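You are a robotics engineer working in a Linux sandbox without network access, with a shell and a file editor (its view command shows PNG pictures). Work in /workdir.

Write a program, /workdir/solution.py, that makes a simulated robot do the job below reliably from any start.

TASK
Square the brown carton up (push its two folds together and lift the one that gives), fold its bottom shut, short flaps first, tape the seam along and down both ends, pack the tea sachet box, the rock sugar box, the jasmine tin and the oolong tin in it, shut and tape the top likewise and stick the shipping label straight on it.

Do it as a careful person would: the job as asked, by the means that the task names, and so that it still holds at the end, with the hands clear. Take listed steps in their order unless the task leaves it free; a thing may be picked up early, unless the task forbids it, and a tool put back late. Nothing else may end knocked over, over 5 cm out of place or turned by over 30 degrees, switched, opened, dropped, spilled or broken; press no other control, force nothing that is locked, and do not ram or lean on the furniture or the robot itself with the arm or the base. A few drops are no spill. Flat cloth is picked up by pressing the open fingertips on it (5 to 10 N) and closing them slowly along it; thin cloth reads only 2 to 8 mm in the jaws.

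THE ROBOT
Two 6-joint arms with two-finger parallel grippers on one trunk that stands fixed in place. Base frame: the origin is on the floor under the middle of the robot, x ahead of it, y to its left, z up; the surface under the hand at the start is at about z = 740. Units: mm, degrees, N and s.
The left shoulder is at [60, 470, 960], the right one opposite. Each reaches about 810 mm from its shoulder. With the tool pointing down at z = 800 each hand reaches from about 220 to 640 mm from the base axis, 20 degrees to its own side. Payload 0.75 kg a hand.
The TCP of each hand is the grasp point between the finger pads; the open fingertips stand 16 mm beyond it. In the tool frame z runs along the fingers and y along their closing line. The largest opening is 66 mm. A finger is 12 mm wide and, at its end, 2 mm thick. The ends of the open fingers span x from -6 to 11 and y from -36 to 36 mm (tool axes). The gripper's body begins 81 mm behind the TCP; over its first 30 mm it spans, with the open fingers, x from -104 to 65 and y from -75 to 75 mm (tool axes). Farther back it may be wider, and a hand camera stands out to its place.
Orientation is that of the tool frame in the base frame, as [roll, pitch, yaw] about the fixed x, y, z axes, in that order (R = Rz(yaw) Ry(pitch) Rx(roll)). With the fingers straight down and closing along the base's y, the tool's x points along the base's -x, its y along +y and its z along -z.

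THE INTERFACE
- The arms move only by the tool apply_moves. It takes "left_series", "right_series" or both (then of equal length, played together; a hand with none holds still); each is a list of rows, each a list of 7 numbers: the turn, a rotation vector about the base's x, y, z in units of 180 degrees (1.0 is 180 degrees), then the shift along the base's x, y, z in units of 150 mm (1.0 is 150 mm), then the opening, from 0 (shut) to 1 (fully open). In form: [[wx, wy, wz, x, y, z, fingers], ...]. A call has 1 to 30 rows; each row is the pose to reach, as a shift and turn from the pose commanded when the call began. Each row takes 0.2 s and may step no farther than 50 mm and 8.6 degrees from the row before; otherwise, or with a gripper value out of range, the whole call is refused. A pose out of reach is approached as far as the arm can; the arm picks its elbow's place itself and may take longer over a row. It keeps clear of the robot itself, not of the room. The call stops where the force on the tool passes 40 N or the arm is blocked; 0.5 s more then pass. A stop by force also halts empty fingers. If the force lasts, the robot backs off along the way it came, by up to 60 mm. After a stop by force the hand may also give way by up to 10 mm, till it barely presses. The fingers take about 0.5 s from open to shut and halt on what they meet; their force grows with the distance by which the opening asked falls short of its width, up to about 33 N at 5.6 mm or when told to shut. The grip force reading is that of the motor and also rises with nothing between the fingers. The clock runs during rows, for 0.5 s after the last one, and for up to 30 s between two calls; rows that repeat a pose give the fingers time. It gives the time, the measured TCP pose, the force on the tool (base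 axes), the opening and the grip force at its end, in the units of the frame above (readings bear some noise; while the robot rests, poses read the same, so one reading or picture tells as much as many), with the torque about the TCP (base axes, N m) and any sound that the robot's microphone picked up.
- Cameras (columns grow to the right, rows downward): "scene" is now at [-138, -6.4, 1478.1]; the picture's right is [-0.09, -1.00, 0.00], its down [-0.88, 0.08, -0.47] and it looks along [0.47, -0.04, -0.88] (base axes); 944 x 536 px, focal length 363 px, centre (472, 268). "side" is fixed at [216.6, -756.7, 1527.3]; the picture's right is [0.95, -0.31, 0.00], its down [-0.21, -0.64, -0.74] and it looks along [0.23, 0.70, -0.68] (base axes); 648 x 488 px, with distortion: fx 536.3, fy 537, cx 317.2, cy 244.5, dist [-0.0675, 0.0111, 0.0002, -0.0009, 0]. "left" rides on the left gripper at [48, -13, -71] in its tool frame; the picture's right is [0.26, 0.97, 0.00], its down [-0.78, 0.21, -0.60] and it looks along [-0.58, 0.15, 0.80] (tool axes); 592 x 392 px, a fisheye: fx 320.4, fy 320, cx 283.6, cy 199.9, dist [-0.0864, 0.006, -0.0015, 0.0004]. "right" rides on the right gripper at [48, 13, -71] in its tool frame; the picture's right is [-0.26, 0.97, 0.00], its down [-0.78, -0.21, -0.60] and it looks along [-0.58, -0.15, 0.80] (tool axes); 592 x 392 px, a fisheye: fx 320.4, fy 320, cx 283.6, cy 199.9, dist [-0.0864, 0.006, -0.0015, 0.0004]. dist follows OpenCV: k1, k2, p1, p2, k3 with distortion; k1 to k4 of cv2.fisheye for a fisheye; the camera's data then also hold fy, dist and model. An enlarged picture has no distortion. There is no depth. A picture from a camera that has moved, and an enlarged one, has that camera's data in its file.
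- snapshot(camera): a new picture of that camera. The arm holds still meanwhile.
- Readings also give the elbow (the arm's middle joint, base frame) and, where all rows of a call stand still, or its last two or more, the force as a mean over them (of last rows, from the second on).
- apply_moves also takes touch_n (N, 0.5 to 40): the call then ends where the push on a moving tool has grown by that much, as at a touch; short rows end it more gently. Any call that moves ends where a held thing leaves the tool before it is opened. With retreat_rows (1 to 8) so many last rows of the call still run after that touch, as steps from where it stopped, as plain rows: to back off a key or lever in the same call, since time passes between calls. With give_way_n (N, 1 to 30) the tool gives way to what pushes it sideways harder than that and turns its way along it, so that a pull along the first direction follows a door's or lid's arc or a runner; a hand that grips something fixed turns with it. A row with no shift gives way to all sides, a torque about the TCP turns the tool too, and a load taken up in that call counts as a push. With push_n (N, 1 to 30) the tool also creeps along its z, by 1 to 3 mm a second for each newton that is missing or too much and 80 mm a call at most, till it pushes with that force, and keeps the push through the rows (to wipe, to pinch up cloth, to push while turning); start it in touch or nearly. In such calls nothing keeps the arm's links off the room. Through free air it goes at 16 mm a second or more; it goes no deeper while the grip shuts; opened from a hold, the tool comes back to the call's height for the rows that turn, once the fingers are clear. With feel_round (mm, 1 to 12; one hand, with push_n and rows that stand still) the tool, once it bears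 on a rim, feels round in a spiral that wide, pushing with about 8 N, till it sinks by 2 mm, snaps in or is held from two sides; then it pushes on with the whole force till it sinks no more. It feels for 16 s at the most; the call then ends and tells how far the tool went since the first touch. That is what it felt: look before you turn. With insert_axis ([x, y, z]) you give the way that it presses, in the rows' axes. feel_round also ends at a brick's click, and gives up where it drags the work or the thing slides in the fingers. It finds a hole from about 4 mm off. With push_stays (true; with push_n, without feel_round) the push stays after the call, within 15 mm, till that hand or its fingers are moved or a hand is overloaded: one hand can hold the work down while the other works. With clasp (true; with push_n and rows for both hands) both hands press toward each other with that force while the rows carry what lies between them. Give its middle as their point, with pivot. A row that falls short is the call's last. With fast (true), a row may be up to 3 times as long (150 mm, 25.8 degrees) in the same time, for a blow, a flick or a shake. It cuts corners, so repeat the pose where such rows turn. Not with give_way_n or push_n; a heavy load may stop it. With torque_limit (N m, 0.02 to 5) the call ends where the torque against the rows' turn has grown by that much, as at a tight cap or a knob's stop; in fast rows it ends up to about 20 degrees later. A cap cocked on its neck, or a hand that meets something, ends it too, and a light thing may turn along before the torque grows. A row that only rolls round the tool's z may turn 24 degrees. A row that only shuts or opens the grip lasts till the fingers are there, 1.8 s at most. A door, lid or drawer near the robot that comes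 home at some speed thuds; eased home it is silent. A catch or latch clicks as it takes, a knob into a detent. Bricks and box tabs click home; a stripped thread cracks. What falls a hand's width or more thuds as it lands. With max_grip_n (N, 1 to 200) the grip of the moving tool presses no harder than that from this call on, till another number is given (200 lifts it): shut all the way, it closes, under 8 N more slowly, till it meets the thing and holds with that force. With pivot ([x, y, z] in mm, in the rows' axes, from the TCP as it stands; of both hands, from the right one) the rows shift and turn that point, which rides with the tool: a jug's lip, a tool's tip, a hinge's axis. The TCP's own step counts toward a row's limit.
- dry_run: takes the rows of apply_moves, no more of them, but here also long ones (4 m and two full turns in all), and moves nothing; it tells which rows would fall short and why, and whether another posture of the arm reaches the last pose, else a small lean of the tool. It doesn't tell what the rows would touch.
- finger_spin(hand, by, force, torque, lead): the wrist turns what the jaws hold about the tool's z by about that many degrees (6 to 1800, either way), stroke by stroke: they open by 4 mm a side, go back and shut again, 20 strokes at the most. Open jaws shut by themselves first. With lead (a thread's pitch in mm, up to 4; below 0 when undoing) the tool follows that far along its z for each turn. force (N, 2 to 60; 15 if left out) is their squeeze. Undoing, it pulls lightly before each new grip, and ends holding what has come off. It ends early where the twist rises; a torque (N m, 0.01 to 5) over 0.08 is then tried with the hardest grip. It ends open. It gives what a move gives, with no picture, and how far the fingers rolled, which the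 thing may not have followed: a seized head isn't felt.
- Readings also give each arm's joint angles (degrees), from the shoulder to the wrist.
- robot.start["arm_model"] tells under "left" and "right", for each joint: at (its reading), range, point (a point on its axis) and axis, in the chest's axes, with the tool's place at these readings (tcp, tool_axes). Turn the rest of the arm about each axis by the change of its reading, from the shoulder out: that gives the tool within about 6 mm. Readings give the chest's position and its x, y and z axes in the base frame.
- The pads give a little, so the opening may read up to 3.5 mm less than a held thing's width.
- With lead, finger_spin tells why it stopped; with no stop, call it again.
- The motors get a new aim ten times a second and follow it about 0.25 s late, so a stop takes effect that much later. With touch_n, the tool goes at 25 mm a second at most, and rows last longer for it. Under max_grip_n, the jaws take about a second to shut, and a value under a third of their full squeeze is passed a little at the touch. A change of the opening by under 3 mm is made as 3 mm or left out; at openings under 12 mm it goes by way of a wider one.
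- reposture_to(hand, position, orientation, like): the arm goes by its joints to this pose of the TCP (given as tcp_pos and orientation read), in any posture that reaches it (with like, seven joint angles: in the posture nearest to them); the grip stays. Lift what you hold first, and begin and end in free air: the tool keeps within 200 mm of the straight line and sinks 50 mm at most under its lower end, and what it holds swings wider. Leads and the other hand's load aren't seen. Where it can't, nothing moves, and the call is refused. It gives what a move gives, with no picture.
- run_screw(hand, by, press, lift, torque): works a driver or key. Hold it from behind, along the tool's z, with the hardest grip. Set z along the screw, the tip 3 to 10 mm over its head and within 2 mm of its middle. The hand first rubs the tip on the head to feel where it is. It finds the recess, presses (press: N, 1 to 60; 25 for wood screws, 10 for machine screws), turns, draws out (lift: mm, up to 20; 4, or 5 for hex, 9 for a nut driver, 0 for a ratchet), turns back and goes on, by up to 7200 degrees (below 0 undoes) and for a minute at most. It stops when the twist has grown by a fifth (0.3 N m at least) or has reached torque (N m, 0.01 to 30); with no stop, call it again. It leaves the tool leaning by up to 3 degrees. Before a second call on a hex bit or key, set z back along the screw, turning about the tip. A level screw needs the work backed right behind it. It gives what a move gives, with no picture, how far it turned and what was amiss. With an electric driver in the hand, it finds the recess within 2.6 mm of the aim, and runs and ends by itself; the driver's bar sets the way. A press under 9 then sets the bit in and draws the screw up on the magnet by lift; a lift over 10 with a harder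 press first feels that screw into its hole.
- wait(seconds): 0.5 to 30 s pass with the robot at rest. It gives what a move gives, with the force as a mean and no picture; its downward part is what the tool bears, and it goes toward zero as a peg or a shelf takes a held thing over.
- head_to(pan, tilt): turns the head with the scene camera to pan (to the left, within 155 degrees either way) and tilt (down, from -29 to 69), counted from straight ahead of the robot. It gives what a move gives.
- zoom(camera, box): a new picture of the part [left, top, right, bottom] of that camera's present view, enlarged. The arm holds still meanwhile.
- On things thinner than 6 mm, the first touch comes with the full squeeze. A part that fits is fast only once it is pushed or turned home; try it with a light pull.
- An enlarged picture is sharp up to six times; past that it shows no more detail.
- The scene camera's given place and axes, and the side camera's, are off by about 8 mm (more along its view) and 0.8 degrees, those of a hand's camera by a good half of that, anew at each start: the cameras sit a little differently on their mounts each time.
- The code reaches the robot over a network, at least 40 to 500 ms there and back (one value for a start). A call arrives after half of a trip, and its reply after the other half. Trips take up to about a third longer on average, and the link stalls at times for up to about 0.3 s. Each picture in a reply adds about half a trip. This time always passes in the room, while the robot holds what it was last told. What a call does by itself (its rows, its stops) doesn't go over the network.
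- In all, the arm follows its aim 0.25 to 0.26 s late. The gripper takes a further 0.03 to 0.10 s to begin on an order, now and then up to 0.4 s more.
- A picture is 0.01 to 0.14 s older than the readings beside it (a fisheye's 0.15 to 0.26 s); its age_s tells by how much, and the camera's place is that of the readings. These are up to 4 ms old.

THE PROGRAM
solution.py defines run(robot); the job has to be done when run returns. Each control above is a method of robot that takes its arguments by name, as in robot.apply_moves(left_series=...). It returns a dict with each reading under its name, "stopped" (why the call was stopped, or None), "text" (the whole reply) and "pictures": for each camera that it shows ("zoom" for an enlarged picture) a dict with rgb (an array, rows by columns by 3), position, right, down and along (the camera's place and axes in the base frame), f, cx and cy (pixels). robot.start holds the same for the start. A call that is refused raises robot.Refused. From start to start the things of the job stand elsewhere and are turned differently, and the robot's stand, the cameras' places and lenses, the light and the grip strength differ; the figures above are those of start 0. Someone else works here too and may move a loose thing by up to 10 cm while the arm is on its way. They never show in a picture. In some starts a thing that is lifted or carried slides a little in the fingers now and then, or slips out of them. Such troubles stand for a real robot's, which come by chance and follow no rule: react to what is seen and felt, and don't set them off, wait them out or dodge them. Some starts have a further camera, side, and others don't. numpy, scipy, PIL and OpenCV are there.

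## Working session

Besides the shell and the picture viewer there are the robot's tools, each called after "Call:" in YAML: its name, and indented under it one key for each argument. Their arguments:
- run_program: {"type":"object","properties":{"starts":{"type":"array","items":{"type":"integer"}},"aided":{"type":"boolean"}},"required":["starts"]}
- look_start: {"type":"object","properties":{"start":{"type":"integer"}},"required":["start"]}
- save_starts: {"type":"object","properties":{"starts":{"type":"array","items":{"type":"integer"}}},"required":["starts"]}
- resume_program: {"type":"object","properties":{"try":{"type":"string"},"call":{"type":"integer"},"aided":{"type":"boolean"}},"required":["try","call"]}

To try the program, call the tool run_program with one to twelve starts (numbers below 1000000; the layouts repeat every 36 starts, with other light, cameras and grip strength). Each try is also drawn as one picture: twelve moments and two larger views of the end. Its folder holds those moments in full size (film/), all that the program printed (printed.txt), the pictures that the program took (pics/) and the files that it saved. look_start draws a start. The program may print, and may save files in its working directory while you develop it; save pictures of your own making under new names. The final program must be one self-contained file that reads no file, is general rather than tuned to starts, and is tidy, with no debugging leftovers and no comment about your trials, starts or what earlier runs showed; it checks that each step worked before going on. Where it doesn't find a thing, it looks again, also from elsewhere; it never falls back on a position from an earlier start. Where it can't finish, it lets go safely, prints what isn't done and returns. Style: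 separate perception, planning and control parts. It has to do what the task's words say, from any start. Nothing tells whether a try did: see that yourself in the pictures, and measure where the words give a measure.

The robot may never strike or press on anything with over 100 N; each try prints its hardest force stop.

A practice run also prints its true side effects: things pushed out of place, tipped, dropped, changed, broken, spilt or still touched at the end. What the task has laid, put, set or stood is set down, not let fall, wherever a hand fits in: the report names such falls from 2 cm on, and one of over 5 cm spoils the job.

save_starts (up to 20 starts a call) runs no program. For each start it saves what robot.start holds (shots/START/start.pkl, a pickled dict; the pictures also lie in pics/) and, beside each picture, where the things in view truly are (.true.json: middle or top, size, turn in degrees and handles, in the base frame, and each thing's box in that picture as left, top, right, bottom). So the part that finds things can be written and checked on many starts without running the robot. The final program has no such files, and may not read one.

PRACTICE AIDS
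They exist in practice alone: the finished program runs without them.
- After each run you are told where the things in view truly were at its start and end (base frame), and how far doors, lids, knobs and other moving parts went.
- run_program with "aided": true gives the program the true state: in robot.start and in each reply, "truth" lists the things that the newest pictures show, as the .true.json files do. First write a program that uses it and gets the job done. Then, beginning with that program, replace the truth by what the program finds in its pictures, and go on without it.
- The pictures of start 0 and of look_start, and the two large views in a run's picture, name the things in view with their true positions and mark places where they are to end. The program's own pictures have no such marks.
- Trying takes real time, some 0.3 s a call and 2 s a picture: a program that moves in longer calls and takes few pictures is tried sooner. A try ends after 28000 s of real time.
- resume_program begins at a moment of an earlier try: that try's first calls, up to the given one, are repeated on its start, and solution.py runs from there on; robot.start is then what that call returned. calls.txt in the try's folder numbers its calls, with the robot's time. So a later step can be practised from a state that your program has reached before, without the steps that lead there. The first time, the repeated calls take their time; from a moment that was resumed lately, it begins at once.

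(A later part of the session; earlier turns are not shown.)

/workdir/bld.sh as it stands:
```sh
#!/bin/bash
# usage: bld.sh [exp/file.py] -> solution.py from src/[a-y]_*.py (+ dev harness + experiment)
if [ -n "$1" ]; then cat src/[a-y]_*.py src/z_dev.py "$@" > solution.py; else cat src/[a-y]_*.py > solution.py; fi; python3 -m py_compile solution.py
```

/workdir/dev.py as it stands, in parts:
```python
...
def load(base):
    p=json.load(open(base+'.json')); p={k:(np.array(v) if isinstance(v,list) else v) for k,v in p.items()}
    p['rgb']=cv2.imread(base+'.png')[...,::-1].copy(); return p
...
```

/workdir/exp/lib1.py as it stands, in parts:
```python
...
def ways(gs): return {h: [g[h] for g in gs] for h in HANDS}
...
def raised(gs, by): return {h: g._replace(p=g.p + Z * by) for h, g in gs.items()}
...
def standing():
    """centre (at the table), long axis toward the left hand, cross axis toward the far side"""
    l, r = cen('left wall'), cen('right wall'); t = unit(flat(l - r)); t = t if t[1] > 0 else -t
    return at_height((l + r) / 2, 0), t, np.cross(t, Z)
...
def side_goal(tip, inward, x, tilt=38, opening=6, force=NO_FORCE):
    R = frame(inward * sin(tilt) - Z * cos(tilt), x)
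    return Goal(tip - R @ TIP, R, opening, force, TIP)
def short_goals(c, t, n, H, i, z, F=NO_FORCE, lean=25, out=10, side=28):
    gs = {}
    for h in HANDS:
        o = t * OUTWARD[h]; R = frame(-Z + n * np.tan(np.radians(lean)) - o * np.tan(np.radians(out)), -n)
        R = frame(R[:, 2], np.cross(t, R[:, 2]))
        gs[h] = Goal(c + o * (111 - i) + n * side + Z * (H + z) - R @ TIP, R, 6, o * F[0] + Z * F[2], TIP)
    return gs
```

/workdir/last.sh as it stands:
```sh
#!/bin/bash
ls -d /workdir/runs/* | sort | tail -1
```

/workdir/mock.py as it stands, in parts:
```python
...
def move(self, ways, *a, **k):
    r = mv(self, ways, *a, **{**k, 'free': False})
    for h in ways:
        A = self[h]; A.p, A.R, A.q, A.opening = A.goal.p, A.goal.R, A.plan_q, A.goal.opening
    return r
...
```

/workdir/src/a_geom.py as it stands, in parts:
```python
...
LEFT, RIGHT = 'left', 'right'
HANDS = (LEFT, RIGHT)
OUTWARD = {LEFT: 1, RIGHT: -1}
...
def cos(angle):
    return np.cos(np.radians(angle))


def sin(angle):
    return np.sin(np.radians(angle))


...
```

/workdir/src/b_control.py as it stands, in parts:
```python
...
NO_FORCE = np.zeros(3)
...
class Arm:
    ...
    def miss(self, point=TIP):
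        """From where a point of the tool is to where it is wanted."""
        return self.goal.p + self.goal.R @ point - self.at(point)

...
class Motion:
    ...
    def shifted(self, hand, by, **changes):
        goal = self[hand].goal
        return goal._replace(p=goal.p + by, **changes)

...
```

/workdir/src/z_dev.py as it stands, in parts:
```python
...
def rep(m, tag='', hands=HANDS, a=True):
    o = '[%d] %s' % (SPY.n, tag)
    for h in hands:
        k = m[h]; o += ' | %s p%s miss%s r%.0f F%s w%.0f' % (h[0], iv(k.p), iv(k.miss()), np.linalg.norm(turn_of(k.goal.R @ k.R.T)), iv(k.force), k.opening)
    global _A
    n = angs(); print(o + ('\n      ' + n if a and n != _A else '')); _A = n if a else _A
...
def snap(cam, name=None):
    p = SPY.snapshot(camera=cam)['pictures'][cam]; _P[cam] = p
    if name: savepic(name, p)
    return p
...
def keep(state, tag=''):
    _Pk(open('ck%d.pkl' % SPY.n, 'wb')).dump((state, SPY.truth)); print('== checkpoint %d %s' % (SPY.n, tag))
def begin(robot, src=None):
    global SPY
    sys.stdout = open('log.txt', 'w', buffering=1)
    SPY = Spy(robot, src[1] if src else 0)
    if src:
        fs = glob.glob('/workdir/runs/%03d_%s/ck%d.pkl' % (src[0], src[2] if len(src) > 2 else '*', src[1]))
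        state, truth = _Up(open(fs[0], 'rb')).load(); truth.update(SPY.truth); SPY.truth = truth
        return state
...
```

```bash
cd /workdir
cat > exp/f7.py <<'EOF'
def run(robot):
    m = begin(robot, (49, 132)); snap('scene')
    c, t, n = standing(); H = 913
    def G(i, z, F=NO_FORCE): return short_goals(c, t, n, H, i, z, F, out=8)
    m.move(ways([G(10, 150), G(34, 40)])); rep(m, 'pre')
    for k in range(2):
        m.move(ways([G(36, 0), G(32, -25), G(24, -36), G(14, -38)]), step=8, free=False); rep(m, 'deep')
        m.move(ways([G(36, -20), G(40, 20)]), step=12); rep(m, 'up', ())
    m.move(ways([G(30, 130)])); snap('scene')
    c, t, n = standing(); H = 917
    def G(th, r=58, tilt=38, off=0): return {h: side_goal(c + n * OUTWARD[h] * (77 - r * sin(th) + off * cos(th)) + Z * (H + r * cos(th) + off * sin(th)), -n * OUTWARD[h], t, tilt) for h in HANDS}
    m.move({h: [m.shifted(h, n * OUTWARD[h] * 90)] for h in HANDS})
    m.move(ways([raised(G(0, off=40), 50), G(0, off=25)])); rep(m, 'pre')
    for th in (15, 30, 45, 60, 75, 90, 100):
        m.move(ways([G(th, off=4)]), step=8, free=False); rep(m, '%d' % th)
        if np.linalg.norm(m[LEFT].miss() - m[RIGHT].miss()) > 40: return
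    snap('side', 'a1'); keep(m)
EOF
./bld.sh exp/lib1.py exp/f7.py && python3 mock.py 31 2>&1 | tail -2
```

```text
== checkpoint 150 
mock ok: calls 18 rows 102
```

Call:
resume_program:
  try: "049_start31"
  call: 132
  aided: true

```text
start 31: the program ran to its end; ended at 301 s after 18 calls; force stops 0; side effects: parcel back bottom is still touched; parcel front bottom is still touched; picture: runs/050_start31/film.png
truly, at the start (base frame, mm): brown carton middle [386.0, -51.0, 742.0], turned -97.0 degrees; tea sachet box middle [402.0, 186.0, 761.0], turned 145.0 degrees; brown carton inside top [342.0, -46.0, 818.0], turned -97.0 degrees; rock sugar box middle [474.0, 331.0, 758.0], turned 97.0 degrees; jasmine tin middle [388.0, 337.0, 761.0], turned 116.0 degrees; oolong tin middle [539.0, 159.0, 761.0], turned 124.0 degrees; shipping label middle [653.0, -323.0, 815.0], turned -103.0 degrees; brown carton back bottom flap middle [280.0, -189.0, 751.0], turned to 0.0 degrees (shut 90.0, open 0.0); brown carton back wall middle [368.0, -200.0, 751.0], turned to 178.0 degrees (shut 90.0, open 0.0); brown carton front bottom flap middle [298.0, -40.0, 742.0], turned to 0.0 degrees (shut 90.0, open 0.0); brown carton left bottom flap middle [306.0, -6.0, 748.0], turned to 0.0 degrees (shut 90.0, open 0.0); brown carton left wall middle [390.0, -16.0, 748.0], turned to 2.0 degrees (shut 90.0, open 0.0); brown carton back top flap middle [456.0, -211.0, 751.0], turned to 0.0 degrees (shut 90.0, open 0.0); brown carton front top flap middle [474.0, -62.0, 742.0], turned to 0.0 degrees (shut 90.0, open 0.0); brown carton left top flap middle [475.0, -26.0, 748.0], turned to 0.0 degrees (shut 90.0, open 0.0); red tape gun middle [429.0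, -392.0, 769.0], turned -9.0 degrees
truly, at the end (base frame, mm): brown carton middle [305.0, -59.0, 866.0], turned -37.0 degrees; tea sachet box middle [402.0, 186.0, 761.0], turned 145.0 degrees; brown carton inside top [351.0, 2.0, 911.0], turned -37.0 degrees; rock sugar box middle [474.0, 331.0, 758.0], turned 97.0 degrees; jasmine tin middle [388.0, 337.0, 761.0], turned 116.0 degrees; oolong tin middle [539.0, 159.0, 761.0], turned 124.0 degrees; shipping label middle [653.0, -323.0, 815.0], turned -103.0 degrees; brown carton back bottom flap middle [377.0, 31.0, 917.0], turned to 90.3 degrees (shut 90.0, open 0.0); brown carton front bottom flap middle [328.0, -29.0, 917.0], turned to 90.3 degrees (shut 90.0, open 0.0); brown carton left bottom flap middle [293.0, 45.0, 910.0], turned to 94.3 degrees (shut 90.0, open 0.0); brown carton back wall middle [400.0, 61.0, 866.0], turned to 91.1 degrees (shut 90.0, open 0.0); brown carton right bottom flap middle [412.0, -43.0, 913.0], turned to 90.0 degrees (shut 90.0, open 0.0); brown carton left wall middle [264.0, 69.0, 866.0], turned to 88.9 degrees (shut 90.0, open 0.0); brown carton right wall middle [442.0, -67.0, 866.0], turned to 88.9 degrees (shut 90.0, open 0.0); brown carton back top flap middle [401.0, 63.0, 778.0], turned to -2.3 degrees (shut 90.0, open 0.0); brown carton front top flap middle [308.0, -56.0, 777.0], turned to 6.2 degrees (shut 90.0, open 0.0)
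truly, parts that move: brown carton back bottom flap turns from 90 (shut) to 0 (open) degrees: 0 at the start, -1.1 to 90.3 on the way, 90.3 at the end; brown carton back wall turns from 90 (shut) to 0 (open) degrees: 178 at the start, 90.8 to 178 on the way, 91.1 at the end; brown carton front bottom flap turns from 90 (shut) to 0 (open) degrees: 0 at the start, -1.7 to 90.3 on the way, 90.3 at the end; brown carton left bottom flap turns from 90 (shut) to 0 (open) degrees: 0 at the start, 0 to 145.1 on the way, 94.3 at the end; brown carton left wall turns from 90 (shut) to 0 (open) degrees: 2 at the start, 2 to 89.2 on the way, 88.9 at the end; brown carton back top flap turns from 90 (shut) to 0 (open) degrees: 0 at the start, -2.3 to 0.6 on the way, -2.3 at the end; brown carton front top flap turns from 90 (shut) to 0 (open) degrees: 0 at the start, 0 to 6.2 on the way, 6.2 at the end; brown carton left top flap turns from 90 (shut) to 0 (open) degrees: 0 at the start, 0 to 0 on the way, 0 at the end
```

```bash
cd /workdir && cat $(./last.sh)/log.txt
```

```text
[134] pre | l p(298,67,967) miss(2,-1,0) r0 F(1,-1,2) w6 | r p(431,-22,969) miss(-0,-1,-2) r0 F(1,0,1) w5
      BBF:-1 BW:93 FBF:-1 LBF:94 LTF:0 LW:87 RBF:81 RTF:0 RW:87 (308,-58,866) y-34 t90
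[135] deep | l p(294,74,898) miss(-11,4,-9) r3 F(11,-10,2) w4 | r p(438,-23,896) miss(10,-11,-6) r1 F(-10,1,5) w4
      BBF:-1 BW:92 FBF:-1 LBF:144 LTF:0 LW:88 RBF:144 RTF:0 RW:88 (307,-54,866) y-35 t90
[136] up
      BBF:-1 BW:92 FBF:-1 LBF:94 LTF:0 LW:88 RBF:84 RTF:0 RW:88 (308,-59,866) y-35 t90
[137] deep | l p(292,74,900) miss(-9,4,-10) r2 F(9,-12,4) w4 | r p(437,-23,895) miss(10,-12,-6) r2 F(-10,2,4) w4
      BBF:-1 BW:93 FBF:-1 LBF:145 LTF:0 LW:87 RBF:143 RTF:0 RW:87 (306,-54,866) y-35 t90
[138] up
      BBF:-1 BW:93 FBF:-1 LBF:94 LTF:0 LW:87 RBF:85 RTF:0 RW:87 (306,-58,866) y-35 t90
[142] pre | l p(416,94,989) miss(2,0,-1) r0 F(0,-1,2) w6 | r p(287,-90,988) miss(1,1,-0) r0 F(1,-0,2) w5
      BBF:-1 BTF:0 BW:93 FBF:-1 FTF:3 LBF:94 LW:87 RBF:85 RW:87 (306,-58,866) y-35 t90
[143] 15 | l p(403,69,984) miss(-7,-5,3) r1 F(0,5,2) w6 | r p(309,-61,986) miss(0,2,1) r1 F(-4,-7,0) w5
      BBF:8 BTF:1 BW:92 FBF:11 FTF:3 LBF:94 LW:88 RBF:85 RW:88 (308,-55,866) y-36 t90
[144] 30 | l p(398,61,982) miss(-9,-8,-0) r1 F(3,8,4) w5 | r p(317,-50,981) miss(1,2,1) r1 F(-4,-8,2) w5
      BBF:16 BTF:-0 BW:92 FBF:25 FTF:4 LBF:94 LW:88 RBF:85 RW:88 (308,-56,866) y-36 t90
[145] 45 | l p(391,50,977) miss(-10,-7,-3) r1 F(4,5,6) w6 | r p(326,-39,972) miss(-1,2,1) r1 F(-5,-9,2) w5
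      BBF:31 BTF:-0 BW:91 FBF:40 FTF:4 LBF:94 LW:89 RBF:86 RW:89 (307,-57,866) y-37 t90
[146] 60 | l p(383,40,965) miss(-8,-5,-3) r1 F(3,3,6) w6 | r p(332,-31,964) miss(-2,2,-1) r0 F(-5,-8,2) w6
      BBF:51 BTF:0 BW:91 FBF:52 FTF:3 LBF:94 LW:89 RBF:88 RW:89 (308,-56,866) y-37 t90
[147] 75 | l p(379,34,953) miss(-7,-5,-5) r1 F(2,5,7) w6 | r p(338,-25,951) miss(-3,2,-3) r0 F(-4,-8,3) w6
      BBF:70 BTF:1 BW:91 FBF:66 FTF:3 LBF:94 LW:89 RBF:89 RW:89 (308,-56,866) y-37 t90
[148] 90 | l p(376,29,940) miss(-6,-3,-6) r1 F(3,4,8) w6 | r p(340,-22,938) miss(-4,1,-5) r1 F(-0,-4,7) w5
      BBF:88 BTF:-1 BW:91 FBF:81 FTF:5 LBF:94 LW:89 RBF:90 RW:89 (307,-58,866) y-37 t90
[149] 100 | l p(375,28,938) miss(-6,-1,-14) r2 F(1,6,13) w5 | r p(340,-22,929) miss(-4,1,-5) r1 F(-2,-5,8) w5
      BBF:90 BTF:-2 BW:91 FBF:90 FTF:6 LBF:94 LW:89 RBF:90 RW:89 (305,-59,866) y-37 t90
== checkpoint 150 
```

```bash
cd /workdir
cat exp/e26.py; grep -n "def " src/xlib.py | head -50; python3 - <<'EOF'
import pickle
st = pickle.load(open('/workdir/shots/31/start.pkl','rb'))
import json,glob
for f in glob.glob('/workdir/shots/31/pics/*scene*.true.json'):
    for t in json.load(open(f)):
        if 'gun' in t['name'] or 'label' in t['name']: print(t)
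EOF
```

```text
def run(robot):
    quiet()
    b = XB(robot)
    b.head(0, 52); b.snap('scene')
    def gun(): return [v for k, v in b.truth.get(GUN, {}).items() if k in ('centre', 'yaw', 'tilt')]
    def S(t): b.rep(t, ['right']); print('    ', gun(), 'pred', iv(b.pose('right')[0] + b.pose('right')[1] @ c), b.last['right_moment'], 'roller', iv(roller()), [n for n in b.truth if 'tape' in n and n != GUN])
    t = b.truth[GUN]; Rg = rot(Z, t['yaw']); c0 = A(*t['centre'])
    p = c0 + Rg @ A(-46, -17.8, -2); R = Rg @ DOWN
    b.path({'right': [(p + Z * 90, R, 0.75)], 'left': [(A(330, 30, 800), frame(-Z, x=-Y), 0.3)]}); settle(b, {'right': (p + Z * 50, R)})
    b.by('left', (0, 0, -45), step=10); b.rep('hold', ['left'])
    b.by('right', (0, 0, -50), step=10); settle(b, {'right': (p, R)}, n=1); b.rep('at', ['right'])
    b.go('right', g=0)
    p, R = b.pose('right'); G = R.T @ Rg; c = R.T @ (A(*b.truth[GUN]['centre']) - p); rl = c + G @ ROLLER; print(c, rvec(G @ DOWN))
    def roller(): p, R = b.pose('right'); return p + R @ rl
    S('shut')
    nose = c + G @ A(141.5, -50.5, -29); N0 = p + R @ nose
    v = rvec(gunR(75) @ Rg.T); P = []
    for f in np.linspace(0.1, 1, 10):
        Rf = rmat(v * f) @ Rg; ti = np.degrees(np.arccos(Rf[2, 2]))
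        N = N0 + A(-60, 0, 0) * min(1, f * 2.5) + Z * (12 * np.sin(np.radians(ti)) + max(0, ti - 66) * 2)
        P.append((N - Rf @ G.T @ nose, Rf @ G.T, 0))
    for i in (0, 3, 6):
        b.path({'right': P[i:i + 3 + (i == 6)]}, step=15); S(i)
    def tg(P, al): R = gunR(al) @ G.T; return P - R @ rl, R, None
    b.by('right', Z * 60)
    P = A(455, -150, 800)
    b.path({'right': [tg(P + Z * 40, 60)]}); b.path({'right': [tg(P, 60)]}); S('above')
    b.look('scene', P + Z * 80, 160, 'a0'); b.snap('right', 'a3')
    def mv(P, al, **kw): b.path({'right': [tg(P, al)]}, **kw)
    for z in (780, 770, 764, 758, 752): P[2] = z; mv(P, 60, step=4); S(z)
    for i in range(4): P[0] -= 30; mv(P, 60, step=6); S(P[0])
    b.look('scene', P, 150, 'a1'); b.look('side', P, 150, 'a2')
4:def A(*v): return np.array(v, float)
5:def unit(v):
7:def rot(axis, deg): return Rot.from_rotvec(unit(axis) * np.radians(deg)).as_matrix()
9:def frame(z, y=None, x=None):
16:def rpy(R): return Rot.from_matrix(R).as_euler('xyz', degrees=True)
17:def from_rpy(a): return Rot.from_euler('xyz', a, degrees=True).as_matrix()
18:def rvec(R): return np.degrees(Rot.from_matrix(R).as_rotvec())
19:def rmat(v): return Rot.from_rotvec(np.radians(v)).as_matrix()
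25:def fk(h, q):
32:def ik(h, p, R):
47:def project(pic, P):
57:def iv(v): return '(' + ','.join('%.0f' % x for x in v) + ')'
59:    def __init__(s, robot, src=None):
70:    def keep(s):
73:    def pose(s, h): return A(*s.last[h + '_tcp_pos']), from_rpy(s.last[h + '_orientation'])
74:    def q(s, h): return np.delete(s.last[h + '_joint angles'], 2)
75:    def F(s, h): return A(*s.last[h + '_contact_force'])
76:    def take(s, r):
81:    def rep(s, tag='', hands=('left', 'right')):
88:    def path(s, paths, step=25, ang=6, **kw):
120:    def go(s, h, p=None, R=None, g=None, **kw): return s.path({h: [(p, R, g)]}, **kw)
121:    def by(s, h, d, **kw): return s.go(h, s.cmd[h][0] + A(*d), **kw)
122:    def fix(s, h, p, R):
125:    def repo(s, h, p, R, like=None):
129:    def head(s, pan, tilt): return s.take(s.r.head_to(pan=pan, tilt=tilt))
130:    def snap(s, cam, name=None):
134:    def save(s, name, p):
137:    def zoom(s, cam, box, name=None):
141:    def look(s, cam, P, half, name=None):
146:    def ang(s):
149:def quiet():
151:def settle(b, tg, n=2, tol=1.2, **kw):
157:def W(b): return 180 - b.truth['brown carton back wall']['now']
158:def cen(b, n): return A(*b.truth[('brown carton ' + n).strip()]['centre'])
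159:def claspR(h, az, u=Y, cone=35):
164:def claspP(h, c, az, gap, u=Y, cone=35, off=A(0, 0, 0)):
169:def gunR(al, t=-X):Traceback (most recent call last):
  File "<stdin>", line 6, in <module>
TypeError: string indices must be integers, not 'str'
```

```bash
cd /workdir && ls
```

```text
__pycache__
bld.sh
dev.py
exp
last.sh
mk.sh
mock.py
mont.py
pics
runs
shots
solution.py
src
start0
tmp
```

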